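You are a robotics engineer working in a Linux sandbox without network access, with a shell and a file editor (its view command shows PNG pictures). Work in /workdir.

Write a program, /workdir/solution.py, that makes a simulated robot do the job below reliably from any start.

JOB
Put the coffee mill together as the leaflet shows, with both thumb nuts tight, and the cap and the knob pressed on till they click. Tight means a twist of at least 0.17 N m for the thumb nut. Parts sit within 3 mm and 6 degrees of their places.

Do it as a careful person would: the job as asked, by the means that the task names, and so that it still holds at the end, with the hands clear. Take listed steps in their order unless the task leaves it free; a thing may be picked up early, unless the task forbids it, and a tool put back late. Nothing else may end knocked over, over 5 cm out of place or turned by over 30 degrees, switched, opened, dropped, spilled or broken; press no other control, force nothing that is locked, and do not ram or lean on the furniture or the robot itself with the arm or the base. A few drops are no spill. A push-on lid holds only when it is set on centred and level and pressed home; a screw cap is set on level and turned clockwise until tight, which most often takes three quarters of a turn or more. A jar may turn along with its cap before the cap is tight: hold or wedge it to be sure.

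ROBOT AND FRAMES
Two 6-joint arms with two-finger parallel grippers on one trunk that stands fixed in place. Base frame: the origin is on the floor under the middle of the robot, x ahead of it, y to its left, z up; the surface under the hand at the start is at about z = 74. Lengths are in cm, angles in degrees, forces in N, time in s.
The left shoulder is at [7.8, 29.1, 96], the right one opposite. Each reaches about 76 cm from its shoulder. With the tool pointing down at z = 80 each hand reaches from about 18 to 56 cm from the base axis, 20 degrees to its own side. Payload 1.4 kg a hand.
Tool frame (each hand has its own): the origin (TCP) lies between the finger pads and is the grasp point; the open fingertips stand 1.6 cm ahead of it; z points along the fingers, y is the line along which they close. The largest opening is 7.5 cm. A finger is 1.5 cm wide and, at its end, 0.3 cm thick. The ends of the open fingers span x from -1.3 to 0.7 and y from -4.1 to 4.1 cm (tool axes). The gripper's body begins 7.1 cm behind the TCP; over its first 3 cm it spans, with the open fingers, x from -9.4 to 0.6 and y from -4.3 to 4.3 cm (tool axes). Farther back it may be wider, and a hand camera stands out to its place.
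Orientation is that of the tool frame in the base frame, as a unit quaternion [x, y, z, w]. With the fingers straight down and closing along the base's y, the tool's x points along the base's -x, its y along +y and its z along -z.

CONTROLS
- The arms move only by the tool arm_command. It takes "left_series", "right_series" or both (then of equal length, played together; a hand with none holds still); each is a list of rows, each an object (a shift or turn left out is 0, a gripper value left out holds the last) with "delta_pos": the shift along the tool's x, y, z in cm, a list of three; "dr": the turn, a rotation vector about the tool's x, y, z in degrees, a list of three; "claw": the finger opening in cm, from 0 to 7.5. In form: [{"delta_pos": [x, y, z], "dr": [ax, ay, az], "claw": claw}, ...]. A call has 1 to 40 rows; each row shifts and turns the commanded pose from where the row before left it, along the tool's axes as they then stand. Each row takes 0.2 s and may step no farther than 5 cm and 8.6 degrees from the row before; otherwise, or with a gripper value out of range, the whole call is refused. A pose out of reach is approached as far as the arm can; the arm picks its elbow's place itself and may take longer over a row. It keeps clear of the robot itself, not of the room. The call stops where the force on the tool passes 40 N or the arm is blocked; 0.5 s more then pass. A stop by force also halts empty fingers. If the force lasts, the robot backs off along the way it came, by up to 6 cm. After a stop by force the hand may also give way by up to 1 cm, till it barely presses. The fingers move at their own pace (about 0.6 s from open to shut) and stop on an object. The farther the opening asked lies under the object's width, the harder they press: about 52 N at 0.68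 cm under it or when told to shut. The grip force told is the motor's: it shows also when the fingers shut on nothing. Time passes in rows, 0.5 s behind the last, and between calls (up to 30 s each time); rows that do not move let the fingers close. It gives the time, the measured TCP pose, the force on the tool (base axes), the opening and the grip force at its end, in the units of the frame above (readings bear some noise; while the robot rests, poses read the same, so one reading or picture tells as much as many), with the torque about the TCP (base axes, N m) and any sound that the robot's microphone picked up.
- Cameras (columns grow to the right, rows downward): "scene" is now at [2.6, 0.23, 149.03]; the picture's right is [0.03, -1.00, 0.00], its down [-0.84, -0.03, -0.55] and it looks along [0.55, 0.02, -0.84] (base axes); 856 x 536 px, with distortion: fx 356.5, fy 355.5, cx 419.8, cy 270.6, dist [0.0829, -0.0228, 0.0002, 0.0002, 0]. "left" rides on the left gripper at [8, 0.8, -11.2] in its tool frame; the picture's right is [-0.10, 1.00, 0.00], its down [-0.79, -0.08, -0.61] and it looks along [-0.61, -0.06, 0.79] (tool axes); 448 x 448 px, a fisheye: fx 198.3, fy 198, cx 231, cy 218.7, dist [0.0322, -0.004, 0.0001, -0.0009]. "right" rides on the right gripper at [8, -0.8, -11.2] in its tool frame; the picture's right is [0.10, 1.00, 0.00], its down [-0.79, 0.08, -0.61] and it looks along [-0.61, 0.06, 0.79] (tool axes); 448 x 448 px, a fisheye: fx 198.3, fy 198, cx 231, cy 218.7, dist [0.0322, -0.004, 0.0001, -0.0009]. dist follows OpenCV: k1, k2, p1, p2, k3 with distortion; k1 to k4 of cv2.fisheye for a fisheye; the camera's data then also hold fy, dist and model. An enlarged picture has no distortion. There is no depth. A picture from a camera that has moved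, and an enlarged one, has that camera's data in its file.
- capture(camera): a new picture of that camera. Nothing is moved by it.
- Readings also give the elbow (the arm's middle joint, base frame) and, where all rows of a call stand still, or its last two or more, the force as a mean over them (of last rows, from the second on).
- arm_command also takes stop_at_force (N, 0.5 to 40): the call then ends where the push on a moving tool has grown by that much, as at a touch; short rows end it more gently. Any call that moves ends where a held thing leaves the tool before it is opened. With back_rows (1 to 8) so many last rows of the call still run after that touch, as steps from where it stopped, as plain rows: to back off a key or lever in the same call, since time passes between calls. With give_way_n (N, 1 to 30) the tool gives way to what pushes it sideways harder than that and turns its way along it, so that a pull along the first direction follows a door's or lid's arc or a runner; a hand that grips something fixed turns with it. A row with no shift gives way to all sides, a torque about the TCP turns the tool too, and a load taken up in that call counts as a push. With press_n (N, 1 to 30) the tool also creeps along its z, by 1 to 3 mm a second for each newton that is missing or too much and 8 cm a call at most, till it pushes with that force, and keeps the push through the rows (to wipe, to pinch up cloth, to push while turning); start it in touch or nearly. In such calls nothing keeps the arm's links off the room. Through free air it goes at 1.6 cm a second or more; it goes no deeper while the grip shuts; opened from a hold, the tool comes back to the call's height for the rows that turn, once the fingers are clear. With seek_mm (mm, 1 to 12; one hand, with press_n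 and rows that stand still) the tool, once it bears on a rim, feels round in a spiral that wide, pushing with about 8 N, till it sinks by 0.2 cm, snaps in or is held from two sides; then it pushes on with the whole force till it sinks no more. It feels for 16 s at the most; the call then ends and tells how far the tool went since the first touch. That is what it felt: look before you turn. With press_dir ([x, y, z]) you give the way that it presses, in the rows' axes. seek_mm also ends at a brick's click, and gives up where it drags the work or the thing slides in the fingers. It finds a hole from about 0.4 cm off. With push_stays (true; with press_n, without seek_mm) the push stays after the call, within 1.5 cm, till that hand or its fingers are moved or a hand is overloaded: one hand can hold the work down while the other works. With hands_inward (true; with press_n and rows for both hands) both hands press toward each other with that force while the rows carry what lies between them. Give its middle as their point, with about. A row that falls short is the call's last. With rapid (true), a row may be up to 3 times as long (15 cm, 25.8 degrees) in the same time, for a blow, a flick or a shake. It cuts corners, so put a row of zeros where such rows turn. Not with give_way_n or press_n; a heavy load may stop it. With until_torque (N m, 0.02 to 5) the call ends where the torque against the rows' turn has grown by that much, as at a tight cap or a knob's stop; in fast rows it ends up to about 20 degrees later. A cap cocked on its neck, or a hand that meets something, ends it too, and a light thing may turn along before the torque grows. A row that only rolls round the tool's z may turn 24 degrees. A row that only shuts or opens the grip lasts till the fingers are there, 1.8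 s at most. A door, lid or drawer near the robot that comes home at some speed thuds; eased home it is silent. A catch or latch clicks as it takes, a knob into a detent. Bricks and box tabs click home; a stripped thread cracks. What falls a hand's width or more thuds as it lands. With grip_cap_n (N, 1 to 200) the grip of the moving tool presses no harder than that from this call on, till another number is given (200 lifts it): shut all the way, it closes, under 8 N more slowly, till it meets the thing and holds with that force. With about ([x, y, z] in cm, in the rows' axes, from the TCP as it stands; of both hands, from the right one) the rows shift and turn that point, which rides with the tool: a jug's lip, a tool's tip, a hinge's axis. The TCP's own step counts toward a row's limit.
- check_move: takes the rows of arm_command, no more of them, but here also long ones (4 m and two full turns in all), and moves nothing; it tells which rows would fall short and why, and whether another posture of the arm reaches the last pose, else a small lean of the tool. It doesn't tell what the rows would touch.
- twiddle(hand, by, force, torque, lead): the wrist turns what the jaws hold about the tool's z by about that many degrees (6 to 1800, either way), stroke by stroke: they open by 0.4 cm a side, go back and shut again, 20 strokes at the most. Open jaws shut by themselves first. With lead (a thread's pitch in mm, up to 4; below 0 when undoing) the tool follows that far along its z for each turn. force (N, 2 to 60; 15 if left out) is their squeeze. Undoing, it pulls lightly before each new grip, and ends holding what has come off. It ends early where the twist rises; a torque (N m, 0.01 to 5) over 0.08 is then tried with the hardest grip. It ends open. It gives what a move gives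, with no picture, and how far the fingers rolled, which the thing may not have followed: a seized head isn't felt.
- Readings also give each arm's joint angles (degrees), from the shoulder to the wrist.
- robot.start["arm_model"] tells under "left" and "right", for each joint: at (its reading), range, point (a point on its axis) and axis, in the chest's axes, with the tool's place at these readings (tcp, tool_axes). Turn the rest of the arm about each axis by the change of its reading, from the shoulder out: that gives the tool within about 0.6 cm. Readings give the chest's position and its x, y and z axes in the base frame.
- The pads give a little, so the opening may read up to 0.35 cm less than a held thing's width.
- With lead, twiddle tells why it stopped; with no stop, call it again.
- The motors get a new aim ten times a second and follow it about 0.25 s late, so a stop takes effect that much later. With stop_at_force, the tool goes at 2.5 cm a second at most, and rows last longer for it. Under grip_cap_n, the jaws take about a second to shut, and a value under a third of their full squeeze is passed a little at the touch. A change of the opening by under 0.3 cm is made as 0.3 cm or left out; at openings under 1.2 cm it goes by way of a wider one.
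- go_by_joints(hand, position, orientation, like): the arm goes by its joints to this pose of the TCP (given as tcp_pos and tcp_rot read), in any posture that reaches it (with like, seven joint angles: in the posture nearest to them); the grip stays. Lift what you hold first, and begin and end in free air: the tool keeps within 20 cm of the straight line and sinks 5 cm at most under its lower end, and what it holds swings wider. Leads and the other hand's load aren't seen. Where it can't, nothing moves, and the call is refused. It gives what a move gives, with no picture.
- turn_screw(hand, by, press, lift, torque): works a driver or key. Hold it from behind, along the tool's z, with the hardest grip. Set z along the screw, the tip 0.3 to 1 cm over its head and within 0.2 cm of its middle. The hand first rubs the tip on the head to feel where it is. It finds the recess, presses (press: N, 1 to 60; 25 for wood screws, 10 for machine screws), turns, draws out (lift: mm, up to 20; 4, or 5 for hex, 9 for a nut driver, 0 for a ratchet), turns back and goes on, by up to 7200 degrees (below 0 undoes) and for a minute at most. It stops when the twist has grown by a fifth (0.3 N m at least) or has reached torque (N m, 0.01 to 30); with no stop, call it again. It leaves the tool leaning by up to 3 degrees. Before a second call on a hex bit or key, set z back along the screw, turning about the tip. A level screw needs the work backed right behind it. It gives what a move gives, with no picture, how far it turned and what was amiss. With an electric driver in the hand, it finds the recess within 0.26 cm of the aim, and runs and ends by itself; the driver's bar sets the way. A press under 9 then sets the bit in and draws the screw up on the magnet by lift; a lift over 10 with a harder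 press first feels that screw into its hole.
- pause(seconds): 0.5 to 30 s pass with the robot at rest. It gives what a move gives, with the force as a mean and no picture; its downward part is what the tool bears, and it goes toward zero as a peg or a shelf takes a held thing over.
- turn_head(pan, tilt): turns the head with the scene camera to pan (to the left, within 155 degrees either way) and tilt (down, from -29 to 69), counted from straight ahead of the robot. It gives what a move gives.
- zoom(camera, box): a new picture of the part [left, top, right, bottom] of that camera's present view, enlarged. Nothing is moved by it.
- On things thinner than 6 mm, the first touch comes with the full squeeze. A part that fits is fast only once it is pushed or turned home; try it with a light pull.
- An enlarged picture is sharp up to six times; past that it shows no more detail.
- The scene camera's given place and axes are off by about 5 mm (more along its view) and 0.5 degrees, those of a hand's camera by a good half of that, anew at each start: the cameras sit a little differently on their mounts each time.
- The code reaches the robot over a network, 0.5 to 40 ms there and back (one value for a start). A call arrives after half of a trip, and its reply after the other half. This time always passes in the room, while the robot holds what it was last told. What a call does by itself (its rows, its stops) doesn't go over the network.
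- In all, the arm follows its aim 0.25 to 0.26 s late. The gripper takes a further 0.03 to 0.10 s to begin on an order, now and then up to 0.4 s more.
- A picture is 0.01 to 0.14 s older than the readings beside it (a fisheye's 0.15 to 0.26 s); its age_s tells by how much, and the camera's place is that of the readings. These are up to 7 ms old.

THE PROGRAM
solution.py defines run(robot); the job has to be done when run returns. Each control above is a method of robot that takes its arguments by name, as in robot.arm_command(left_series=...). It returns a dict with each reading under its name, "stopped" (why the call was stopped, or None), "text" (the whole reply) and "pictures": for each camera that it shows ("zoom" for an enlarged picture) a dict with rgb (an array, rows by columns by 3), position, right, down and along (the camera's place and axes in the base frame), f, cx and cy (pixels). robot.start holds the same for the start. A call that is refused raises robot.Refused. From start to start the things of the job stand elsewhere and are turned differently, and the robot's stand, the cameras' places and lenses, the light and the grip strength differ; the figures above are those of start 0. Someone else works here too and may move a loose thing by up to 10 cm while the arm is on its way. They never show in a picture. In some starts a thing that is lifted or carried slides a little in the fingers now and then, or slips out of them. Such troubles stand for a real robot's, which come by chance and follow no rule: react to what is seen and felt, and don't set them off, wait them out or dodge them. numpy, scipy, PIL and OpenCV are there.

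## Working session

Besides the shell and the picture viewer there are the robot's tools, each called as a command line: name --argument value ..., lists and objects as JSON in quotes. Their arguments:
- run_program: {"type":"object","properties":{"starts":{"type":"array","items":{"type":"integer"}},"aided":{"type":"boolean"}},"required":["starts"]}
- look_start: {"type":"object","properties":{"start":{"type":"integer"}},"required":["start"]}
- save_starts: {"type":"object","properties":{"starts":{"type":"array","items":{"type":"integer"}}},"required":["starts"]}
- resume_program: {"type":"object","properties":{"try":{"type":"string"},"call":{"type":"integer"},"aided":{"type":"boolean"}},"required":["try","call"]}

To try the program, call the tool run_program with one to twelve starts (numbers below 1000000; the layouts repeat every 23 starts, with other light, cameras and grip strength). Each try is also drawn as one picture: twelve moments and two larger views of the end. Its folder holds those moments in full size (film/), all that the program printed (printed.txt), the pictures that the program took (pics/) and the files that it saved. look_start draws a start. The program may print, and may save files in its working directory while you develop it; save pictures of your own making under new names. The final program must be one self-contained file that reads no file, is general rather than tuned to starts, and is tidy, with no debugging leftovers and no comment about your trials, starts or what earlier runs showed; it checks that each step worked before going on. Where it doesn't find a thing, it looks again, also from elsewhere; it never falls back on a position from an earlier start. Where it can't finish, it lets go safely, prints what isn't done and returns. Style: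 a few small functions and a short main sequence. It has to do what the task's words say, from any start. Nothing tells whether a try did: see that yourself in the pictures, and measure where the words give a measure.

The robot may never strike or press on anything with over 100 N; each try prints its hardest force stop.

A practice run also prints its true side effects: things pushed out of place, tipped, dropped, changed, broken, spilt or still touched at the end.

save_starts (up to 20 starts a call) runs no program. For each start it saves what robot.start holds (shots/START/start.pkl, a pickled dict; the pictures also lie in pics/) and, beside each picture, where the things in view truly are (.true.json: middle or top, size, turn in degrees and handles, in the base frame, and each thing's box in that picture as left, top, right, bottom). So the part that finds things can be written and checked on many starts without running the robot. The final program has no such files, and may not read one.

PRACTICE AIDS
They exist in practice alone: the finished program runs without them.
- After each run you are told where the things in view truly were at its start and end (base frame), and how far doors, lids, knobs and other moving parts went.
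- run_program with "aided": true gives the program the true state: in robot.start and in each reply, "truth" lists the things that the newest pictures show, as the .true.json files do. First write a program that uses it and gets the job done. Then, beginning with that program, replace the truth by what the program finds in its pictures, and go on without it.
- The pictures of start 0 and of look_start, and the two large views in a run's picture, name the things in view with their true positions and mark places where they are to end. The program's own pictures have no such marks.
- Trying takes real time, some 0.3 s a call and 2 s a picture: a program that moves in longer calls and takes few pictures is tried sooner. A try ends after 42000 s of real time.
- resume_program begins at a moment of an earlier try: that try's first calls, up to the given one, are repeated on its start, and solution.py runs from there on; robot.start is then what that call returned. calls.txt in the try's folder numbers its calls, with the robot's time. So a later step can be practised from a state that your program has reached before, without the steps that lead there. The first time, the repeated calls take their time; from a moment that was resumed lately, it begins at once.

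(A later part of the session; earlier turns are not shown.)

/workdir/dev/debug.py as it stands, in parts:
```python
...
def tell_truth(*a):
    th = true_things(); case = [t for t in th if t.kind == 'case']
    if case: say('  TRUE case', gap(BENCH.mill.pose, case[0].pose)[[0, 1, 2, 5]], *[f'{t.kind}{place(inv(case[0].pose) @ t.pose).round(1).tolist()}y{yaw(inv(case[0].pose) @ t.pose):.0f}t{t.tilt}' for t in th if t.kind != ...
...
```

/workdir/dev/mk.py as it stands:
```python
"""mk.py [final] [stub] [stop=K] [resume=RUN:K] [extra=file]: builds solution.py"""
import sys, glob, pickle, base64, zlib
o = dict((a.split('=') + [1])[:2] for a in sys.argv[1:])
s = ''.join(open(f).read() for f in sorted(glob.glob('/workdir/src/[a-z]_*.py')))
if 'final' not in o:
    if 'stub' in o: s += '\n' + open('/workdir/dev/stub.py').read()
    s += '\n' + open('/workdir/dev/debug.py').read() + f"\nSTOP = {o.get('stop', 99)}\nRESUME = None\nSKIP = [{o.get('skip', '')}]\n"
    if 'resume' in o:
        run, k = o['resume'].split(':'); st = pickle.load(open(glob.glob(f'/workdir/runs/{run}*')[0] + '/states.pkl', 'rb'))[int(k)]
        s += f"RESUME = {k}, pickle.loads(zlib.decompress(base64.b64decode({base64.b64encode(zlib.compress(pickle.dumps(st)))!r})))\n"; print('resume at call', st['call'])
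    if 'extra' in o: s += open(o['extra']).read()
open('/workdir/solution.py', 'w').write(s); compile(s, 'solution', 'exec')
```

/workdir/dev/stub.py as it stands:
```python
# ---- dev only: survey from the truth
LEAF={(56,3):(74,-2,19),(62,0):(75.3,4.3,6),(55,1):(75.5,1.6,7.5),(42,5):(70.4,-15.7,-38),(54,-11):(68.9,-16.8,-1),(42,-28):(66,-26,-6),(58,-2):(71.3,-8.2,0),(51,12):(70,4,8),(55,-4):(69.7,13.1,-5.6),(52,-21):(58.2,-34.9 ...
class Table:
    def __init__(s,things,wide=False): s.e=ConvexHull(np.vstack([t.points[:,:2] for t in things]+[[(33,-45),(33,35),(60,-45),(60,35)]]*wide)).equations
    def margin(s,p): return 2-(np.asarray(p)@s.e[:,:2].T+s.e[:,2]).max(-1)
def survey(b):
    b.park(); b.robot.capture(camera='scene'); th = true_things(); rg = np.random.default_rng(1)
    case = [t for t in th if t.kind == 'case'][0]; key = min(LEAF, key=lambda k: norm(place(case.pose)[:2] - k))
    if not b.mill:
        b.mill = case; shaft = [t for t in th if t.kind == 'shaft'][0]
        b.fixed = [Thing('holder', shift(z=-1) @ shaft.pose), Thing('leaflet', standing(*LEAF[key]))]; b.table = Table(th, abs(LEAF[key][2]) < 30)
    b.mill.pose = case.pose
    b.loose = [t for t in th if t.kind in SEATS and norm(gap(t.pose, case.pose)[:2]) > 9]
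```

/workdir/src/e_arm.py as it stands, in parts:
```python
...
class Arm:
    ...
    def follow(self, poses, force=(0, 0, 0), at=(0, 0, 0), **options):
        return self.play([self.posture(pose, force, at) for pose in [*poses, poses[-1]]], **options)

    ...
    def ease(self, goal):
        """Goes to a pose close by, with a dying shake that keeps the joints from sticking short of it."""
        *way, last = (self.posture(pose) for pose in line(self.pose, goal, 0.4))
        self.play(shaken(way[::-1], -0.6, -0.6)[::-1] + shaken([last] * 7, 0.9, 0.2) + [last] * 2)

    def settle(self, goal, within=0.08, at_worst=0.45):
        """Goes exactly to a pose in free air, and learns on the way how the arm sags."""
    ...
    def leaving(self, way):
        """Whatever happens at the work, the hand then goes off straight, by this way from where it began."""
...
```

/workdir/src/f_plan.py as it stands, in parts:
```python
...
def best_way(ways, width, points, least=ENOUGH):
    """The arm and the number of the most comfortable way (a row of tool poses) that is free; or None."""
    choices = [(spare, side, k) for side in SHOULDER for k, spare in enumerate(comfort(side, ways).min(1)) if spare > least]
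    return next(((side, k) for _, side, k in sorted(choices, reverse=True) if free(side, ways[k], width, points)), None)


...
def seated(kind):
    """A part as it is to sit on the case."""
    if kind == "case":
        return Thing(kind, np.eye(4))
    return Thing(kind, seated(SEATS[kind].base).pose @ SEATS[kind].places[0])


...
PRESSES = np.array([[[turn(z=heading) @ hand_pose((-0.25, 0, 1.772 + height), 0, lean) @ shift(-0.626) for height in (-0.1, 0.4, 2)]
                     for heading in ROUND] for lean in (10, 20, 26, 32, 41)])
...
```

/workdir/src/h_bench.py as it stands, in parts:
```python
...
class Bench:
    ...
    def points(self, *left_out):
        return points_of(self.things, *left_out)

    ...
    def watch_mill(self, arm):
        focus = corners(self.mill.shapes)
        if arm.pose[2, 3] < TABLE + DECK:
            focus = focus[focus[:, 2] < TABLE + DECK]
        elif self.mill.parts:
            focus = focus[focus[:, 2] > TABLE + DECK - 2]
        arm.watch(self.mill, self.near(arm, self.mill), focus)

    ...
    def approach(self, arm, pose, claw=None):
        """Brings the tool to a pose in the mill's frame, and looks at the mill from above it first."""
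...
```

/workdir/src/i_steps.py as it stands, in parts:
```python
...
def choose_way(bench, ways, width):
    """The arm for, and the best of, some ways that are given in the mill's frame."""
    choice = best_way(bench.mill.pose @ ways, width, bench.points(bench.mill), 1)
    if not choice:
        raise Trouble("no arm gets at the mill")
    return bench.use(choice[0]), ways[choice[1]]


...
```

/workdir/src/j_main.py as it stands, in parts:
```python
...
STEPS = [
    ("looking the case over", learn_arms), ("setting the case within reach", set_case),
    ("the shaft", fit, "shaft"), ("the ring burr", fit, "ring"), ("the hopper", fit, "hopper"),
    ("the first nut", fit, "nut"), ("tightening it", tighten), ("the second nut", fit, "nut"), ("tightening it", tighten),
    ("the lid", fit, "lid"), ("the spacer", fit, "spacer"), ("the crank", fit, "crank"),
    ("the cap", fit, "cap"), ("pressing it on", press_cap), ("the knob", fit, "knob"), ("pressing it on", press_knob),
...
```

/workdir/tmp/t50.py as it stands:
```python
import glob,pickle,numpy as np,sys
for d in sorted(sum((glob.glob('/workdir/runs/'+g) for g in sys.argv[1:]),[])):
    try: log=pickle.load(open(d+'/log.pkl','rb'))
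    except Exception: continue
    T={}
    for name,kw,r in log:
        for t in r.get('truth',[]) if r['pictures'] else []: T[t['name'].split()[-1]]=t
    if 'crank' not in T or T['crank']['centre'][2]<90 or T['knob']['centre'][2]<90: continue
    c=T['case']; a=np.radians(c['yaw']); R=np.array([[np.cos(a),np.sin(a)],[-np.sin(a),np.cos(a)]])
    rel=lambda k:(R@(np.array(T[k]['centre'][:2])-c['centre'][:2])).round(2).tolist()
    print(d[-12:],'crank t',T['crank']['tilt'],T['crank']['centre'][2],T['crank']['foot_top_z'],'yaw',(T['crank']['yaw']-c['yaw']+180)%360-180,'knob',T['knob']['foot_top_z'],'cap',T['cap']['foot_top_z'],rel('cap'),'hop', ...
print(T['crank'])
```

```bash
cd /workdir && python tmp/t50.py '059*' '057*' '055*' ; cat dev/debug.py; grep -n "PRESSES\|PINCHES\|SEATS" -A3 src/f_plan.py | head -80
```

```text
/055_start38 crank t 5 91.4 [89.9, 92.8] yaw 2.0 knob [90.8, 94.5] cap [91.9, 93.7] [-0.01, 0.14] hop [-0.01, 0.14] shaft t 1
055_start601 crank t 5 91.4 [89.9, 92.8] yaw 0.0 knob [90.8, 94.5] cap [91.9, 93.7] [0.0, 0.0] hop [0.0, 0.0] shaft t 0
055_start607 crank t 5 91.4 [89.9, 92.8] yaw 1.0 knob [90.8, 94.5] cap [91.9, 93.7] [-0.07, 0.08] hop [-0.14, 0.01] shaft t 0
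055_start614 crank t 5 91.4 [89.9, 92.8] yaw -46.0 knob [90.8, 94.5] cap [91.9, 93.7] [0.03, 0.1] hop [0.03, 0.1] shaft t 0
055_start637 crank t 5 91.4 [89.9, 92.8] yaw 1.0 knob [90.8, 94.4] cap [91.9, 93.7] [0.04, 0.09] hop [0.0, 0.0] shaft t 0
055_start644 crank t 5 91.4 [89.9, 92.8] yaw -1.0 knob [90.7, 94.5] cap [91.9, 93.7] [0.01, 0.14] hop [-0.06, 0.08] shaft t 1
055_start651 crank t 5 91.3 [89.9, 92.8] yaw 3.0 knob [90.7, 94.4] cap [91.9, 93.7] [0.09, -0.04] hop [0.0, 0.0] shaft t 0
055_start652 crank t 5 91.3 [89.8, 92.8] yaw -2.0 knob [90.7, 94.4] cap [91.9, 93.7] [0.09, 0.21] hop [-0.06, 0.08] shaft t 1
057_start614 crank t 5 91.4 [89.9, 92.8] yaw -1.0 knob [90.8, 94.4] cap [91.9, 93.7] [-0.09, 0.04] hop [-0.09, 0.04] shaft t 0
057_start620 crank t 5 91.4 [89.9, 92.8] yaw 1.0 knob [90.7, 94.4] cap [91.9, 93.7] [0.0, 0.0] hop [0.0, 0.0] shaft t 0
057_start627 crank t 5 91.4 [89.9, 92.8] yaw -1.0 knob [90.8, 94.5] cap [91.9, 93.7] [-0.05, -0.09] hop [-0.05, -0.09] shaft t 0
057_start631 crank t 5 91.3 [89.8, 92.8] yaw -1.0 knob [90.7, 94.4] cap [91.9, 93.7] [0.0, 0.0] hop [-0.09, -0.03] shaft t 0
057_start635 crank t 5 91.4 [89.9, 92.8] yaw 1.0 knob [90.8, 94.5] cap [91.9, 93.7] [-0.02, -0.1] hop [-0.12, -0.08] shaft t 0
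057_start644 crank t 5 91.4 [89.9, 92.8] yaw -2.0 knob [90.8, 94.5] cap [91.9, 93.7] [0.0, 0.0] hop [-0.06, 0.08] shaft t 0
057_start649 crank t 5 91.4 [89.8, 92.9] yaw -1.0 knob [90.7, 94.4] cap [91.9, 93.7] [0.09, 0.03] hop [0.0, 0.0] shaft t 1
057_start656 crank t 5 91.3 [89.8, 92.8] yaw 1.0 knob [90.7, 94.4] cap [91.9, 93.7] [0.02, -0.1] hop [-0.08, -0.11] shaft t 0
059_start705 crank t 5 91.4 [89.9, 92.8] yaw 2.0 knob [90.7, 94.5] cap [91.9, 93.7] [-0.08, 0.07] hop [-0.08, 0.07] shaft t 0
059_start710 crank t 6 91.3 [89.8, 92.9] yaw 2.0 knob [90.6, 94.4] cap [91.9, 93.8] [0.13, 0.16] hop [0.06, 0.08] shaft t 1
059_start711 crank t 5 91.3 [89.8, 92.8] yaw -1.0 knob [90.7, 94.4] cap [91.9, 93.7] [0.12, 0.16] hop [-0.02, 0.14] shaft t 1
059_start712 crank t 5 91.4 [89.9, 92.8] yaw 1.0 knob [90.7, 94.4] cap [91.9, 93.7] [0.0, 0.0] hop [-0.1, -0.02] shaft t 0
059_start713 crank t 4 91.4 [90.0, 92.8] yaw 0.0 knob [90.8, 94.5] cap [91.9, 93.7] [-0.22, -0.03] hop [-0.22, -0.03] shaft t 1
059_start714 crank t 5 91.4 [89.9, 92.8] yaw 0.0 knob [90.8, 94.4] cap [91.9, 93.7] [-0.08, 0.07] hop [-0.08, 0.07] shaft t 0
059_start715 crank t 4 91.4 [90.0, 92.8] yaw -1.0 knob [90.8, 94.5] cap [91.9, 93.7] [-0.12, 0.08] hop [-0.12, 0.08] shaft t 0
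059_start716 crank t 5 91.4 [89.9, 92.8] yaw 1.0 knob [90.7, 94.5] cap [91.9, 93.7] [0.1, 0.02] hop [0.0, 0.0] shaft t 0
059_start717 crank t 2 91.5 [90.2, 92.8] yaw -2.0 knob [91.1, 94.7] cap [91.9, 93.7] [-0.2, -0.03] hop [-0.2, -0.03] shaft t 0
059_start728 crank t 5 91.3 [89.8, 92.8] yaw 2.0 knob [90.7, 94.4] cap [91.9, 93.7] [0.06, 0.08] hop [-0.08, 0.06] shaft t 1
{'name': 'mill crank', 'centre': [46.0, -3.0, 91.3], 'size': [10.2, 2.2, 2.1], 'yaw': -140.0, 'tilt': 5, 'foot_top_z': [89.8, 92.8]}
# ---- dev only: logging wrappers
import pickle, time, traceback, base64, sys, zlib
np.set_printoptions(suppress=True, precision=2, linewidth=250, floatmode='fixed')
LOG = []
def say(*a):
    LOG.append(f'[{REC.ncalls()} {REC.t:.0f}s] ' + ' '.join(str(x) for x in a))
class Rec:
    def __init__(s, robot):
        s.robot, s.start, s.Refused, s.log, s.npic, s.truth, s.t, s.base = robot, robot.start, robot.Refused, [], 0, {}, 0, 0
        s.keep('start', {}, robot.start)
    def keep(s, name, kw, r):
        e = {k: v for k, v in r.items() if k != 'pictures'}; s.t = r.get('t', s.t)
        e['pictures'] = {c: {k: v for k, v in p.items() if k != 'rgb'} for c, p in r['pictures'].items()}
        if name != 'start':
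            for p in e['pictures'].values():
                p['index'] = s.npic; s.npic += 1
        if r['pictures']: s.last = r.get('truth', [])
        s.log.append((name, kw, e))
        skip = ('t: ', 'tcp_', 'contact_force', 'wrist_torque', 'grip_width', 'grip_force', 'joint angles', 'elbow', 'chest', 'head pan', 'joints allow', 'mean force', 'stops so far')
        if name in ('arm_command', 'go_by_joints'):
            for l in r['text'].split('\n'):
                if l and not any(k in l[:26] for k in skip): say('  >>', l[:170])
    def __getattr__(s, name):
        def call(**kw):
            r = getattr(s.robot, name)(**kw); s.keep(name, kw, r); return r
        return call
    def note(s, what, **kw): s.log.append(('note', dict(what=what, **kw), {'pictures': {}}))
    def ncalls(s): return s.base + sum(1 for e in s.log if e[0] not in ('note', 'start'))
def true_things():
    out = []
    for t in REC.last:
        n = t['name'].split()[-1].replace('burr', 'ring')
        if n not in MODEL or n == 'leaflet': continue
        T = shift(*t['centre'][:2], t['foot_top_z'][0]) @ turn(z=t['yaw'])
        th = Thing(n, T @ shift(-4.2) if n == 'crank' else T @ turn(z=45) if n == 'hopper' else T); th.tilt = t.get('tilt'); out.append(th)
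    return out
def plain(t): return (t.kind, t.pose.copy(), [plain(p) for p in t.parts])
def unplain(t): return Thing(t[0], t[1], [unplain(p) for p in t[2]])
def wrap_fn(name, before=None, after=None, owner=None):
    f = getattr(owner, name) if owner else globals()[name]
    def g(*a, **k):
        if before: before(*a, **k)
        r = f(*a, **k)
        if after: after(r, *a, **k)
        return r
    setattr(owner, name, g) if owner else globals().__setitem__(name, g)
LAST = {}
wrap_fn('refine', after=lambda r, model, pose, pictures, spread, others=(), *a, **k: LAST.update(fit=r, pic=pictures[0], others=others, model=model))
def show():
    pic, fit = LAST['pic'], LAST['fit']; im = (255 * (pic.rgb / 255.)**0.7).astype(np.uint8).copy()
    for u in pic.trace(LAST['model'], fit.pose, LAST['others'], 6)[0]: cv2.circle(im, tuple(np.round(u * 16).astype(int)), 9, (0, 255, 0), -1, cv2.LINE_AA, 4)
    cv2.imwrite(f'v{REC.ncalls():04d}.jpg', im[::-1, ::-1, ::-1], [cv2.IMWRITE_JPEG_QUALITY, 90])
_see = Arm.see
def see(arm, thing, spread, *a, **k):
    try: return _see(arm, thing, spread, *a, **k)
    finally:
        fit = LAST['fit']; show(); who = sys._getframe(1).f_code.co_name
        REC.note('see', side=arm.side, who=who, thing=plain(thing), fit=fit.pose, share=fit.share, cam=LAST['pic'].pose, tool=arm.pose, width=arm.width, load=arm.load and plain(arm.load), things=[plain(t) for t in BENCH.things], spread=np.array(spread), errors=ERRORS[arm.side].copy(), q=arm.angles.copy())
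        say(f'  {who} {arm.side[0]} {thing.kind} {fit.share:.2f}', gap(thing.pose, fit.pose), ERRORS[arm.side].round(1).tolist() if who == 'watch' else '')
Arm.see = see
wrap_fn('find_fingers', after=lambda r, a: (show(), say('fingers', a.side, round(LAST['fit'].share, 2), place(a.mount))), owner=Arm)
wrap_fn('ease', after=lambda r, a, goal: say('    ease', sys._getframe(2).f_code.co_name, gap(goal, a.pose)), owner=Arm)
wrap_fn('grip', after=lambda r, a, *w: say('    grip', w, a.width), owner=Arm)
wrap_fn('pick_up', before=lambda b, a, t, g, *x: say('pick', a.side, t.kind, place(t.pose), 'lean', round(180 - tilt(t.pose @ g.pose)), 'w', g.width, 'q', joints(a.side, t.pose @ g.pose).round()))
wrap_fn('put_down', before=lambda b, a, s: say('put down', place(s), round(yaw(s))))
wrap_fn('choose_site', after=lambda r, *a: say('site', place(r), round(yaw(r))))
wrap_fn('feel_for_hole', before=lambda a, tool, where, *x: say('  FEEL at', where()), after=lambda r, a, tool, where, *x: say('  found at', where()))
wrap_fn('follow', after=lambda r, a, p, *x, **k: sys._getframe(2).f_code.co_name in ('screw_down', 'wrench', 'press_cap') and 'claw' not in k and say('    follow', len(p), gap(p[-1], a.pose), r[a.side + '_wrist_torque'][2], r[a.side + '_contact_force'], a.width), owner=Arm)
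wrap_fn('screw_down', after=lambda r, a, nut, s, l: say('  screwed', l, round(nut.pose[2, 3], 3)))
def tell_truth(*a):
    th = true_things(); case = [t for t in th if t.kind == 'case']
    if case: say('  TRUE case', gap(BENCH.mill.pose, case[0].pose)[[0, 1, 2, 5]], *[f'{t.kind}{place(inv(case[0].pose) @ t.pose).round(1).tolist()}y{yaw(inv(case[0].pose) @ t.pose):.0f}t{t.tilt}' for t in th if t.kind != 'case' and (t.tilt or norm(gap(t.pose, case[0].pose)[:2]) < 9.5)])
wrap_fn('check_seated', after=tell_truth)
wrap_fn('overview', after=lambda r, *a: LAST.update(overview=r.picture))
def closer(r, view, kind, spots, *a):
    if not r: return print('closer: no', kind, np.mean(spots, 0).round().tolist())
    fit = LAST['fit'] = refine(r.model, r.pose, [LAST['pic']], np.array([.01] * 6), view.hidden); show(); REC.note('closer', thing=plain(r), result=plain(r), cam=LAST['pic'].pose, things=[plain(t) for t in BENCH.things])
    print('closer', r.kind, r.middle.round(1).tolist(), f'tilt {tilt(r.pose):.0f} axis {bearing(r.pose[:, 2]):.0f} share {fit.share:.2f}')
wrap_fn('look_closer', after=closer, owner=View)
def surveyed(r, bench):
    if 'overview' not in LAST: return
    p = LAST['overview']; im = p.rgb.copy(); REC.note('overview', pose=p.pose, things=[plain(t) for t in bench.things], call=REC.ncalls()); cv2.imwrite(f'o{REC.ncalls():04d}.png', im[..., ::-1])
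    for u in p.pixels(outline([s for t in bench.things for s in t.shapes], place(p.pose), .3)[0]): cv2.circle(im, tuple(u.astype(int)), 0, (0, 255, 0), -1)
    cv2.imwrite(f's{REC.ncalls():04d}.jpg', im[..., ::-1])
    say('SURVEY', *[f'{t.kind}({t.pose[0, 3]:.1f},{t.pose[1, 3]:.1f}' + (f' LYING {bearing(t.pose[:, 2]):.0f})' if lying(t) else f',{yaw(t.pose):.0f})' if t.kind in TURNS else ')') for t in bench.things], 'missing', bench.missing(LARGE + SMALL))
wrap_fn('survey', after=surveyed)
wrap_fn('learn_arms', after=lambda r, b: (say('skew', place(b.skew)), tell_truth()))
def state(bench):
    return dict(call=REC.ncalls(), errors=dict(ERRORS), bench={k: v for k, v in vars(bench).items() if k not in ('robot', 'arms', 'mill', 'loose', 'fixed', 'table', 'doubted', 'tried', 'heard')}, mill=plain(bench.mill), loose=[plain(t) for t in bench.loose], fixed=[plain(t) for t in bench.fixed], table=vars(bench.table),
                arms={s: {k: v for k, v in vars(a).items() if k not in ('robot', 'heard', 'load')} for s, a in bench.arms.items()},
                lens={c: {k: (v if k != 'rgb' else v.shape) for k, v in p.items()} for c, p in REC.start['pictures'].items()})
_attempt, _run, _print, COUNT = attempt, run, print, [0]
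def print(*a): say('PRINT', *a); _print(f'[{REC.ncalls()} step {COUNT[0] - 1}]', *a)
def attempt(bench, *step):
    global BENCH
    BENCH = bench; k = COUNT[0]; COUNT[0] += 1
    if RESUME and k < RESUME[0] or k > STOP or k in SKIP: return True
    if RESUME and k == RESUME[0]:
        st = RESUME[1]; ERRORS.update(st['errors']); vars(bench).update(st['bench']); bench.mill, bench.loose, bench.fixed = unplain(st['mill']), [*map(unplain, st['loose'])], [*map(unplain, st['fixed'])]
        bench.table = Table.__new__(Table); vars(bench.table).update(st['table'])
        for s, a in bench.arms.items(): vars(a).update(st['arms'][s])
    say('STEP', k, STEPS[k][0])
    if bench.mill: STATES[k] = state(bench)
    return _attempt(bench, *step)
STATES = {}
def run(robot):
    global REC
    REC = Rec(robot); t0 = time.time()
    if RESUME:
        REC.base = RESUME[1]['call']; REC.start['pictures'] = {c: dict(p, rgb=np.zeros(p['rgb'], np.uint8)) for c, p in RESUME[1]['lens'].items()}
    try: _run(REC)
    except Exception: print(traceback.format_exc()[-500:])
    finally:
        open('log.txt', 'w').write('\n'.join(LOG) + '\n'); pickle.dump(REC.log, open('log.pkl', 'wb')); pickle.dump(STATES, open('states.pkl', 'wb'))
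        _print('real', round(time.time() - t0), 'cpu', round(time.process_time()), 'MB', __import__('resource').getrusage(0).ru_maxrss // 1000, 'feels', sum('FEEL' in l for l in LOG))
wrap_fn('turn_crank', after=lambda r, mill, angle: (print('turn_crank', sys._getframe(2).f_code.co_name, round(angle, 1), 'now', round(yaw(mill.part('crank').pose), 1)), tell_truth()))
wrap_fn('check_crank', after=lambda r, b: show())
STEPS[-1] = STEPS[-1][0], check_crank
76:SEATS = {
77-    "shaft": Seat("case", [shift(z=5.4)], ROUND[::6], 4.3),
78-    "ring": Seat("case", [shift(z=8.15)], ROUND, 10.65, drop=0.25),
79-    "hopper": Seat("case", [shift(z=DECK) @ turn(z=45)], ROUND[::12], 9.1, twist=4),
--
206:    waiting = [other for other in later if other.kind in SEATS and pickable(other, later)]
207-    for _ in range(2):
208-        totals = values + ease_of(spots, ways)
209-        order = np.argsort(-totals)[:min(700, np.sum(totals > -500))]
--
333:    return Thing(kind, seated(SEATS[kind].base).pose @ SEATS[kind].places[0])
334-
335-
336-def mill_before(kind, site):
--
338:    return Thing("case", site, [seated(earlier) for earlier in list(SEATS)[:list(SEATS).index(kind)]])
339-
340-
341-def open_places(mill, kind):
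--
344:    return sorted(SEATS[kind].places, key=lambda spot: sum(norm(place(spot) - at) for at in taken))[len(taken):]
345-
346-
347-def ways_in(kind, base, places):
--
349:    seat = SEATS[kind]
350-    return np.array([[base @ seat.before(distance) @ spot @ turn(z=angle) for distance in (0, seat.way + 1.5)]
351-                     for spot in places for angle in seat.turns])
352-
--
363:PINCHES = np.array([[hand_pose((PIN, 0, 2), heading, 90) @ turn(z=roll) @ shift(0.4, 0, 1.3 - back) for back in (0, 4.5)]
364-                    for roll in (90, -90) for heading in range(40, 321, 10)])
365:PINCHES = PINCHES[clear_of(seated("crank").pose @ PINCHES, 7, "case", "hopper", "lid", "shaft", "cap").all(1)]
366-PUSHES = np.array([[hand_pose((0, SHUT - 6.06 - out, 3.2), heading, lean) @ shift(0.55) for out in (0, 4.5)]
367-                   for heading in (90, 75, 105, 60, 120) for lean in (42, 38)])
368:PRESSES = np.array([[[turn(z=heading) @ hand_pose((-0.25, 0, 1.772 + height), 0, lean) @ shift(-0.626) for height in (-0.1, 0.4, 2)]
369-                     for heading in ROUND] for lean in (10, 20, 26, 32, 41)])
370-DRAWER_LANE = box((-3.5, 3.5), (-21, -6), (0, 6))
371-
--
382:        ways = ways_in(kind, site @ seated(SEATS[kind].base).pose, SEATS[kind].places)[:2]
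383-        usual = np.array([grip.pose for grip in GRIPS[kind] if grip.dislike < 8])
384-        return (ways[:, None] @ usual[:, None]).reshape(-1, 2, 4, 4), GRIPS[kind][0].width + 1
385-
--
388:        for work in [(site @ PUSHES, 1), (site @ seated("crank").pose @ PINCHES, 7), *map(held, ("drawer", "crank", "hopper", "knob"))])
389-
390-
391-def swept(case, spot, thing):
--
419:        nuts = np.array(sites) @ turn(z=half) @ SEATS["nut"].places[0]
420-        costs += 15000 / np.clip([max(stroke_lengths(side, nut).max() for side in SHOULDER) - 30 for nut in nuts], 1, None)
421-    shaft = next(thing for thing in loose if thing.kind == "shaft")
422-    for least, k in itertools.product((ENOUGH + 6, ENOUGH + 2), np.argsort(costs)):
--
424:            if plan_carry(shaft, ways_in("shaft", sites[k], SEATS["shaft"].places), Thing("case", sites[k]).points):
425-                return sites[k]
426-    raise Trouble("there is no place on the table where the arms can build the mill")
427-
```

```bash
cd /workdir && awk '/STEP 11/,/STEP 16/' runs/059_start717/log.txt | grep -v "watch\|ease" | cut -c1-260 | head -90
```

```text
[493 1109s] STEP 11 the crank
[493 1109s] pick right crank [ 62.84 -33.97  74.00] lean 35 w 1.78 q [ 1.00 64.00 62.00 29.00 22.00 34.00]
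[499 1124s]     grip (0,) 1.73
[501 1126s]   see_load r crank 0.84 [-0.12  0.04  0.12 -0.72 -0.31 -0.73] 
[505 1141s]   see_load r crank 0.86 [-0.01  0.01  0.01  0.21 -0.06  0.29] 
[507 1145s]   see_load r crank 0.86 [ 0.00  0.00  0.00 -0.13  0.01  0.06] 
[517 1163s]   check_seated r crank 0.87 [ 0.07 -0.05  0.19 -1.18 -4.96 -0.19] 
[517 1163s]   TRUE case [-0.30 -0.18  0.01  0.23] shaft[-0.1, -0.0, 5.4]y90t1 ring[-0.1, -0.1, 7.9]y88t0 hopper[-0.2, -0.0, 9.7]y-135t0 lid[-0.2, -0.0, 13.9]y-12t0 spacer[-0.2, -0.0, 15.6]y157t0 crank[-0.1, 0.0, 15.8]y0t5 nut[5.0, 4.9, 10.1]y33t0 nut[-5.0, -5.
[517 1163s] STEP 12 the cap
[517 1163s] pick right cap [ 35.64 -44.02  74.00] lean 20 w 1.57 q [-22.00  29.00 123.00  22.00  18.00  64.00]
[525 1182s]     grip (0,) 1.44
[527 1184s]   see_load r cap 0.84 [ 0.05  0.03  0.02 -1.27  0.53  0.01] 
[530 1194s]   see_load r cap 0.85 [ 0.01  0.00 -0.01 -0.16  0.27 -0.00] 
[532 1198s]   see_load r cap 0.84 [-0.00 -0.00  0.00 -0.00 -0.07  0.00] 
[539 1209s]   check_seated r cap 0.89 [-0.13 -0.13  0.31 -0.19 -0.27  0.00] 
[539 1209s]   TRUE case [-0.37 -0.19  0.04 -0.06] shaft[-0.1, -0.0, 5.4]y89t1 ring[-0.1, -0.1, 7.9]y88t0 hopper[-0.2, -0.0, 9.7]y-135t0 lid[-0.2, -0.0, 13.9]y-12t0 spacer[-0.2, -0.0, 15.6]y157t0 crank[-0.1, -0.1, 15.8]y0t5 nut[5.0, 4.9, 10.1]y33t0 nut[-5.0, -5
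[539 1209s] STEP 13 pressing it on
[540 1210s]     grip (0.25,) 0.26
[546 1224s]     follow 2 [-0.03 -0.05 -0.05 -0.05  0.10  0.11] 0.02 [1.6, 1.9, 5.8] 0.26
[547 1225s]     follow 2 [-0.05 -0.04 -0.08 -0.19  0.18  0.10] 0.04 [0.5, 1.2, 7.6] 0.26
[548 1226s]     follow 2 [-0.19 -0.09 -0.13 -0.12  0.32  0.12] 0.0 [-0.6, 0.6, 9.3] 0.29
[549 1228s]   >> heard: snap
[549 1228s]     follow 2 [-0.20 -0.02 -0.33 -0.52  0.79  0.12] 0.02 [-1.0, -0.7, 11.8] 0.29
[550 1229s] STEP 14 the knob
[550 1229s] pick right knob [ 35.00 -27.00  74.00] lean 20 w 2.9 q [  2.00  21.00 131.00  24.00 -19.00 -74.00]
[556 1243s]     grip (0,) 2.75
[558 1245s]   see_load r knob 0.83 [-0.05  0.09 -0.06 -0.56 -0.36  0.00] 
[561 1254s]   see_load r knob 0.88 [-0.01 -0.00 -0.00 -0.05  0.10 -0.00] 
[563 1258s]   see_load r knob 0.88 [-0.00  0.00  0.00  0.01  0.01  0.00] 
[565 1258s]   check_seated r crank 0.73 [ 0.04 -0.02  0.07 -3.83 -0.31 -0.91] 
[565 1258s]   TRUE case [-0.37 -0.28  0.01  0.08] shaft[-0.1, -0.0, 5.4]y89t0 ring[-0.1, -0.1, 7.9]y88t0 hopper[-0.2, -0.0, 9.7]y-135t0 lid[-0.2, -0.0, 13.9]y-12t0 spacer[-0.2, -0.0, 15.6]y157t0 crank[-0.1, -0.0, 16.0]y-1t4 nut[5.0, 4.9, 10.1]y33t0 nut[-5.0, -
[569 1269s]   >> heard: pop
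[573 1274s]   check_seated r knob 0.94 [-0.07 -0.03 -0.17 -0.53 -2.16 -0.15] 
[573 1274s]   TRUE case [-0.37 -0.28  0.01  0.08] shaft[-0.1, -0.0, 5.4]y88t0 ring[-0.1, -0.1, 7.9]y88t0 hopper[-0.2, -0.0, 9.7]y-135t0 lid[-0.2, -0.0, 13.9]y-12t0 spacer[-0.2, -0.0, 15.6]y156t0 crank[-0.1, -0.0, 15.8]y-2t6 nut[5.0, 4.9, 10.1]y33t0 nut[-5.0, -
[573 1274s] STEP 15 pressing it on
[582 1308s]   >> heard: snap, snap
[582 1308s]     grip (0, 6) 4.32
[583 1309s]     grip (7.2,) 7.23
[587 1318s]   check_seated l crank 0.82 [ 0.07 -0.03  0.07  0.08  1.13 -0.22] 
[587 1318s]   TRUE case [-0.26 -0.20  0.08  0.05] shaft[-0.1, -0.0, 5.4]y88t0 ring[-0.1, -0.1, 7.9]y88t0 hopper[-0.2, -0.0, 9.7]y-135t0 lid[-0.2, -0.0, 13.9]y-12t0 spacer[-0.2, -0.0, 15.6]y156t0 crank[-0.1, 0.1, 16.2]y-2t3 nut[5.0, 4.9, 10.1]y33t0 nut[-5.0, -5
[588 1318s]   check_seated l knob 0.98 [-0.00  0.07  0.09 -0.44 -2.88 -0.12] 
[588 1318s]   TRUE case [-0.26 -0.20  0.08  0.05] shaft[-0.1, -0.0, 5.4]y88t0 ring[-0.1, -0.1, 7.9]y88t0 hopper[-0.2, -0.0, 9.7]y-135t0 lid[-0.2, -0.0, 13.9]y-12t0 spacer[-0.2, -0.0, 15.6]y156t0 crank[-0.1, 0.1, 16.2]y-2t3 nut[5.0, 4.9, 10.1]y33t0 nut[-5.0, -5
[589 1318s]   check_seated l cap 0.84 [ 0.02  0.08  0.05  0.94 -0.18 -0.02] 
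[589 1318s]   TRUE case [-0.26 -0.20  0.08  0.05] shaft[-0.1, -0.0, 5.4]y88t0 ring[-0.1, -0.1, 7.9]y88t0 hopper[-0.2, -0.0, 9.7]y-135t0 lid[-0.2, -0.0, 13.9]y-12t0 spacer[-0.2, -0.0, 15.6]y156t0 crank[-0.1, 0.1, 16.2]y-2t3 nut[5.0, 4.9, 10.1]y33t0 nut[-5.0, -5
[599 1347s]     follow 2 [-0.03  0.01 -0.04  0.04 -0.11 -0.00] 0.01 [-0.4, 0.4, 3.6] 0.32
[600 1348s]     follow 2 [-0.00  0.01 -0.11  0.00  0.00  0.00] -0.03 [-0.3, -0.5, 5.2] 0.32
[601 1350s]     follow 2 [-0.04  0.06 -0.14 -0.11 -0.04  0.10] 0.01 [-0.5, -0.8, 9.1] 0.32
[602 1351s]     follow 2 [-0.02  0.01 -0.18 -0.12 -0.04  0.10] 0.0 [1.1, 0.9, 13.6] 0.32
[603 1352s]     follow 2 [-0.04  0.03 -0.21 -0.15  0.07  0.10] 0.0 [-0.4, 0.8, 15.9] 0.32
[604 1353s]     follow 2 [-0.03 -0.03 -0.24 -0.37  0.35  0.10] 0.0 [-0.3, 0.6, 20.0] 0.32
[605 1354s]     follow 2 [-0.08 -0.09 -0.36 -0.56  0.53  0.10] -0.02 [-0.1, 0.7, 22.8] 0.32
[606 1355s]     follow 2 [-0.16 -0.10 -0.47 -0.67  0.87  0.07] 0.02 [0.4, 0.7, 25.6] 0.32
[607 1356s]     follow 2 [-0.18 -0.07 -0.82 -1.04  1.22  0.17] 0.02 [0.1, 0.8, 27.9] 0.32
[608 1357s]     follow 2 [-0.16 -0.12 -0.85 -1.03  1.22  0.06] -0.05 [0.2, 1.6, 32.8] 0.32
[609 1358s]     follow 2 [-0.19 -0.11 -0.87 -1.04  1.22  0.17] 0.03 [0.4, -0.4, 34.0] 0.32
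[610 1359s]   >> stopped in row 3 (right hand): the force on the tool passed its limit at 40 N (the readings are from after the stop); the commanded pose is now the measured one
[611 1360s]     follow 2 [-0.09  0.01 -0.05 -0.37  0.36  0.10] 0.0 [0.1, -0.2, 0.9] 0.32
[612 1362s] PRINT Trouble: the cap did not click
[622 1369s] PRINT closer holder [49.3, -25.1, 75.0] tilt 0 axis -83 share 0.93
[622 1369s] SURVEY case(35.7,-10.0,170) drawer(36.8,14.1,-41) leaflet(68.2,-16.9,-2) holder(49.3,-25.1,83) missing []
[629 1404s]     grip (0, 6) 4.35
[630 1405s]     grip (0, 12) 4.35
[631 1406s]     grip (0, 18) 4.32
[632 1407s]     grip (0, 25) 4.29
[633 1408s]     grip (0, 35) 4.29
[634 1408s]     grip (0, 50) 4.29
[635 1410s]     grip (7.2,) 7.17
[639 1419s]   check_seated l crank 0.82 [ 0.20 -0.11  0.03  0.12  0.05 -0.10] 
[639 1419s]   TRUE case [-0.18 -0.22  0.27  0.27] shaft[-0.1, -0.0, 5.4]y88t0 ring[-0.1, -0.1, 7.9]y88t0 hopper[-0.2, -0.0, 9.7]y-135t0 lid[-0.2, -0.0, 13.9]y-12t0 spacer[-0.2, -0.0, 15.6]y156t0 crank[-0.1, 0.1, 16.2]y-2t2 nut[5.0, 4.9, 10.1]y33t0 nut[-5.0, -5
[640 1419s]   check_seated l knob 0.97 [-0.00  0.09  0.12 -0.28 -2.30 -0.06] 
[640 1419s]   TRUE case [-0.18 -0.22  0.27  0.27] shaft[-0.1, -0.0, 5.4]y88t0 ring[-0.1, -0.1, 7.9]y88t0 hopper[-0.2, -0.0, 9.7]y-135t0 lid[-0.2, -0.0, 13.9]y-12t0 spacer[-0.2, -0.0, 15.6]y156t0 crank[-0.1, 0.1, 16.2]y-2t2 nut[5.0, 4.9, 10.1]y33t0 nut[-5.0, -5
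[641 1419s]   check_seated l cap 0.88 [ 0.21 -0.09 -0.11  1.49  0.40  0.01] 
[641 1419s]   TRUE case [-0.18 -0.22  0.27  0.27] shaft[-0.1, -0.0, 5.4]y88t0 ring[-0.1, -0.1, 7.9]y88t0 hopper[-0.2, -0.0, 9.7]y-135t0 lid[-0.2, -0.0, 13.9]y-12t0 spacer[-0.2, -0.0, 15.6]y156t0 crank[-0.1, 0.1, 16.2]y-2t2 nut[5.0, 4.9, 10.1]y33t0 nut[-5.0, -5
[641 1419s] STEP 16 the drawer
```

```bash
cd /workdir && awk '/STEP 11/,/STEP 16/' runs/059_start712/log.txt | grep -v "watch\|ease" | cut -c1-260 | head -70; sed -n 55,100p src/f_plan.py
```

```text
[506 1114s] STEP 11 the crank
[506 1114s] pick right crank [ 64.24 -25.97  74.00] lean 35 w 0.58 q [ 4.00 56.00 75.00 31.00 25.00 52.00]
[515 1134s]     grip (0,) 0.44
[517 1136s]   see_load r crank 0.85 [-0.06  0.07  0.01 -0.72 -0.04 -0.61] 
[521 1151s]   see_load r crank 0.84 [ 0.00 -0.01  0.02  0.48 -0.06 -0.11] 
[523 1154s]   see_load r crank 0.83 [ 0.00  0.01 -0.00 -0.10 -0.11 -0.25] 
[531 1168s]   check_seated r crank 0.82 [ 0.01  0.07  0.10  3.82  5.54 -0.50] 
[531 1168s]   TRUE case [-0.13 -0.18  0.04  0.20] shaft[0.0, 0.0, 5.4]y-0t0 ring[0.0, 0.0, 7.9]y-138t0 hopper[-0.1, -0.0, 9.7]y-134t0 lid[-0.1, -0.0, 13.9]y22t0 spacer[0.0, 0.0, 15.6]y95t0 crank[0.1, 0.0, 15.7]y-0t6 nut[4.9, 5.0, 10.1]y119t0 nut[-4.9, -5.0, 10
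[531 1168s] STEP 12 the cap
[531 1168s] pick right cap [44.66 -2.51 74.00] lean 20 w 1.57 q [35.00 51.00 83.00 32.00  8.00 35.00]
[537 1184s]     grip (0,) 1.46
[539 1186s]   see_load r cap 0.80 [-0.03 -0.01  0.01 -0.06  0.39 -0.00] 
[542 1194s]   see_load r cap 0.82 [ 0.00 -0.00 -0.00 -0.25 -0.15  0.00] 
[544 1198s]   see_load r cap 0.82 [-0.01 -0.00  0.01  0.12 -0.04 -0.00] 
[552 1211s]   check_seated r cap 0.90 [-0.06 -0.03  0.19 -0.05  0.26 -0.00] 
[552 1211s]   TRUE case [-0.16 -0.15  0.03  0.30] shaft[0.0, 0.0, 5.4]y-0t0 ring[0.0, 0.0, 7.9]y-138t0 hopper[-0.1, -0.0, 9.7]y-134t0 lid[-0.1, -0.0, 13.9]y22t0 spacer[0.0, 0.0, 15.6]y95t0 crank[0.1, 0.0, 15.7]y-0t6 nut[4.9, 5.0, 10.1]y119t0 nut[-4.9, -5.0, 10
[552 1211s] STEP 13 pressing it on
[553 1212s]     grip (0.25,) 0.32
[558 1224s]     follow 2 [-0.05 -0.02 -0.03 -0.15  0.21 -0.02] -0.03 [-0.7, 0.2, 2.8] 0.32
[559 1225s]     follow 2 [-0.05 -0.06 -0.10 -0.28  0.31 -0.02] 0.04 [-0.4, -0.2, 5.2] 0.32
[560 1226s]     follow 2 [-0.10 -0.08 -0.14 -0.28  0.31 -0.02] 0.0 [1.9, 0.6, 10.4] 0.32
[561 1228s]     follow 2 [-0.12 -0.09 -0.17 -0.21  0.44  0.11] -0.02 [-0.4, -0.1, 12.1] 0.32
[562 1229s]   >> heard: snap
[562 1229s]     follow 2 [-0.18 -0.05 -0.28 -0.51  0.97  0.11] 0.01 [-0.5, -0.3, 15.4] 0.32
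[563 1231s] STEP 14 the knob
[563 1231s] pick right knob [ 34.16 -27.55  74.00] lean 28 w 2.9 q [ -6.00  21.00 133.00  23.00 -31.00 -78.00]
[569 1245s]     grip (0,) 2.75
[571 1247s]   see_load r knob 0.80 [-0.08 -0.03 -0.04 -0.01 -0.02  0.00] 
[575 1261s]   see_load r knob 0.81 [ 0.03  0.01 -0.03  0.01  0.16  0.00] 
[577 1265s]   see_load r knob 0.79 [-0.00 -0.00  0.00 -0.04 -0.01  0.00] 
[579 1265s]   check_seated r crank 0.84 [-0.03  0.00 -0.04  0.95 -1.75  0.29] 
[579 1265s]   TRUE case [-0.15 -0.16  0.04  0.15] shaft[-0.1, -0.0, 5.4]y-0t0 ring[0.0, 0.0, 7.9]y-138t0 hopper[-0.1, -0.0, 9.7]y-134t0 lid[-0.1, -0.0, 13.9]y22t0 spacer[-0.1, -0.0, 15.6]y96t4 crank[-0.0, -0.1, 15.9]y1t4 nut[4.9, 5.0, 10.1]y119t0 nut[-4.9, -5.
[588 1284s]   check_seated r knob 0.91 [-0.01  0.02 -0.15  0.05 -0.52 -0.21] 
[588 1284s]   TRUE case [-0.15 -0.16  0.04  0.15] shaft[0.0, 0.0, 5.4]y-0t0 ring[0.0, 0.0, 7.9]y-138t0 hopper[-0.1, -0.0, 9.7]y-134t0 lid[-0.1, -0.0, 13.9]y22t0 spacer[0.0, 0.0, 15.6]y96t4 crank[-0.0, -0.1, 15.9]y1t5 nut[4.9, 5.0, 10.1]y119t0 nut[-4.9, -5.0, 1
[588 1284s] STEP 15 pressing it on
[596 1316s]   >> heard: snap
[596 1316s]     grip (0, 6) 4.32
[597 1317s]     grip (7.2,) 7.22
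[601 1327s]   check_seated l crank 0.74 [ 0.31 -0.44 -0.33  1.10 -0.03  1.00] 
[601 1327s]   TRUE case [-0.02 -0.03  0.04 -0.17] shaft[0.0, 0.0, 5.4]y1t0 ring[0.0, 0.0, 7.9]y-138t0 hopper[-0.1, -0.0, 9.7]y-134t0 lid[-0.1, -0.0, 13.9]y22t0 spacer[0.0, 0.0, 15.6]y96t1 crank[0.1, -0.1, 15.9]y1t5 nut[4.9, 5.0, 10.1]y119t0 nut[-4.9, -5.0, 10.
[602 1327s]   check_seated l knob 0.95 [-0.21  0.23  0.22  1.63  4.74  0.03] 
[602 1327s]   TRUE case [-0.02 -0.03  0.04 -0.17] shaft[0.0, 0.0, 5.4]y1t0 ring[0.0, 0.0, 7.9]y-138t0 hopper[-0.1, -0.0, 9.7]y-134t0 lid[-0.1, -0.0, 13.9]y22t0 spacer[0.0, 0.0, 15.6]y96t1 crank[0.1, -0.1, 15.9]y1t5 nut[4.9, 5.0, 10.1]y119t0 nut[-4.9, -5.0, 10.
[603 1327s]   check_seated l cap 0.88 [-0.01  0.15  0.06  0.08  0.39 -0.00] 
[603 1327s]   TRUE case [-0.02 -0.03  0.04 -0.17] shaft[0.0, 0.0, 5.4]y1t0 ring[0.0, 0.0, 7.9]y-138t0 hopper[-0.1, -0.0, 9.7]y-134t0 lid[-0.1, -0.0, 13.9]y22t0 spacer[0.0, 0.0, 15.6]y96t1 crank[0.1, -0.1, 15.9]y1t5 nut[4.9, 5.0, 10.1]y119t0 nut[-4.9, -5.0, 10.
[603 1327s] STEP 16 the drawer
                       ("crank", 0, 0.3, 0.67), ("cap", -0.2, 0.12, 1.57, 1.77), ("knob", 0.65, 0.7, 2.9)]:
    GRIPS[_kind] += lying_grips(_kind, *_sizes)


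@dataclass
class Seat:
    base: str  # the part that it goes on
    places: list  # in the base's frame
    turns: range  # in which it looks the same
    way: float  # how far it slides to get there
    drop: float = 0  # how far it sinks when it is let go
    step: float = 0  # how much higher it comes in, to be set down on a ledge before it slides
    twist: float = 0  # how far it is turned to and fro when it does not go on
    axes: np.ndarray = field(default_factory=shift)  # in which it slides down z

    def before(self, distance):
        return shift(*self.axes[:3, 2] * distance) @ shift(z=self.step * (distance > self.way))


PIN = 8.21
SHUT = -2.13
SEATS = {
    "shaft": Seat("case", [shift(z=5.4)], ROUND[::6], 4.3),
    "ring": Seat("case", [shift(z=8.15)], ROUND, 10.65, drop=0.25),
    "hopper": Seat("case", [shift(z=DECK) @ turn(z=45)], ROUND[::12], 9.1, twist=4),
    "nut": Seat("case", [shift(5, 5, 10.7), shift(-5, -5, 10.7)], ROUND, 0.8),
    "lid": Seat("case", [shift(z=13.92)], ROUND, 4.9),
    "spacer": Seat("case", [shift(z=15.62)], ROUND, 3.2),
    "crank": Seat("shaft", [shift(z=11.23)], ROUND[:1], 2.2, twist=70),
    "cap": Seat("case", [shift(z=18)], ROUND, 0.8),
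    "knob": Seat("crank", [shift(PIN, 0, 1.08)], ROUND, 1),
    "drawer": Seat("case", [shift(0, SHUT - 3, 1.13)], ROUND[:1], 7.05, step=0.7, twist=6, axes=turn(x=90)),
}

# ---------------------------------------------------------------- choosing poses that suit the arms

BODY = np.c_[corners(GRIPPER), np.ones(len(GRIPPER) * 8)].T
FLANKS = np.vstack([np.linspace((x0, side * y0, z0, 1), (x1, side * y1, z1, 1), 6) for side in (1, -1)
                    for x0, y0, z0, x1, y1, z1 in [(-0.6, 3, 1.6, -9, 5.5, -8), (0.7, 3, 1.6, 0.7, 5.5, -8), (2, 3, -10, 9, 2, -10)]]).T
STAND_FRONT, STAND_TOP, ARM_FOOT = 16.7, 85.9, 6
ACROSS = 78  # the swing at which an arm would meet the other one
ENOUGH = 6


def berth(side, poses):
    """How far (cm) a hand stays from the table, the robot's stand and its own arm's foot."""
```

```bash
cd /workdir && cat > tmp/x_press.py <<'EOF'

def press_cap(bench):
    mill, presses = bench.mill, seated("cap").pose @ PRESSES
    ways = next((ways for ways in presses if best_way(mill.pose @ ways, 0.3, bench.points(mill))), np.vstack(presses))
    arm, (touch, close, above) = choose_way(bench, ways, 0.3)
    bench.approach(arm, above, claw=0.25)
    arm.settle(mill.pose @ above, 0.2)
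    bench.watch_mill(arm)
    arm.settle(mill.pose @ close)
    bench.heard.clear()
    with arm.leaving(np.array([0, 0, 2.5])):
        arm.ease(mill.pose @ touch)
        start = arm.pose
        for force in range(3, 25, 3):
            arm.follow([start] * 2, force=(0, 0, -force))
    bench.watch_mill(arm)
    tell_truth()
STEPS[13] = STEPS[13][0], press_cap
EOF
python dev/mk.py resume=059_start712:13 stop=15 extra=tmp/x_press.py
```

```text
resume at call 552
```

resume_program --try "059_start712" --call 552 --aided true

```text
start 712: the program ran to its end; ended at 1330 s after 55 calls; force stops 0; side effects: none; picture: runs/060_start712/film.png
truly, at the start (base frame, cm): coffee mill case middle [53.7, -14.4, 79.7], turned 2.0 degrees; burr shaft middle [44.8, -27.3, 81.7], turned -77.0 degrees; ring burr middle [39.9, -15.5, 75.4], turned -48.0 degrees; bean hopper middle [55.8, 10.6, 76.3], turned -114.0 degrees; hopper lid middle [43.8, 30.5, 74.8], turned 92.0 degrees; steel spacer middle [35.7, -21.4, 74.5], turned -13.0 degrees; mill crank middle [61.1, -28.6, 75.0], turned -142.0 degrees; grounds drawer middle [35.3, 13.9, 76.2], turned 6.0 degrees; thumb nut middle [55.8, -1.6, 74.7], turned 120.0 degrees; thumb nut middle [33.1, -11.8, 74.7], turned -77.0 degrees; shaft cap middle [44.6, -2.4, 74.9], turned 54.0 degrees; crank knob middle [34.1, -27.6, 75.7], turned -34.0 degrees; shaft holder middle [44.8, -27.3, 75.0], turned -77.0 degrees
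truly, at the end (base frame, cm): coffee mill case middle [37.6, -14.4, 79.7], turned -11.0 degrees; burr shaft middle [37.6, -14.4, 86.1], turned -10.0 degrees; ring burr middle [37.6, -14.4, 83.3], turned -149.0 degrees; bean hopper middle [37.5, -14.4, 86.0], turned 170.0 degrees; hopper lid middle [37.5, -14.4, 88.7], turned 11.0 degrees; steel spacer middle [37.6, -14.4, 90.1], turned 85.0 degrees; mill crank middle [41.8, -15.2, 91.4], turned -10.0 degrees; grounds drawer middle [35.3, 13.9, 76.2], turned 6.0 degrees; thumb nut middle [43.4, -10.4, 84.8], turned 108.0 degrees; thumb nut middle [31.8, -18.4, 84.8], turned -85.0 degrees; shaft cap middle [37.6, -14.4, 92.8], turned 75.0 degrees; crank knob middle [45.8, -15.9, 92.6], turned -90.0 degrees
real 121 cpu 10 MB 234 feels 0
```

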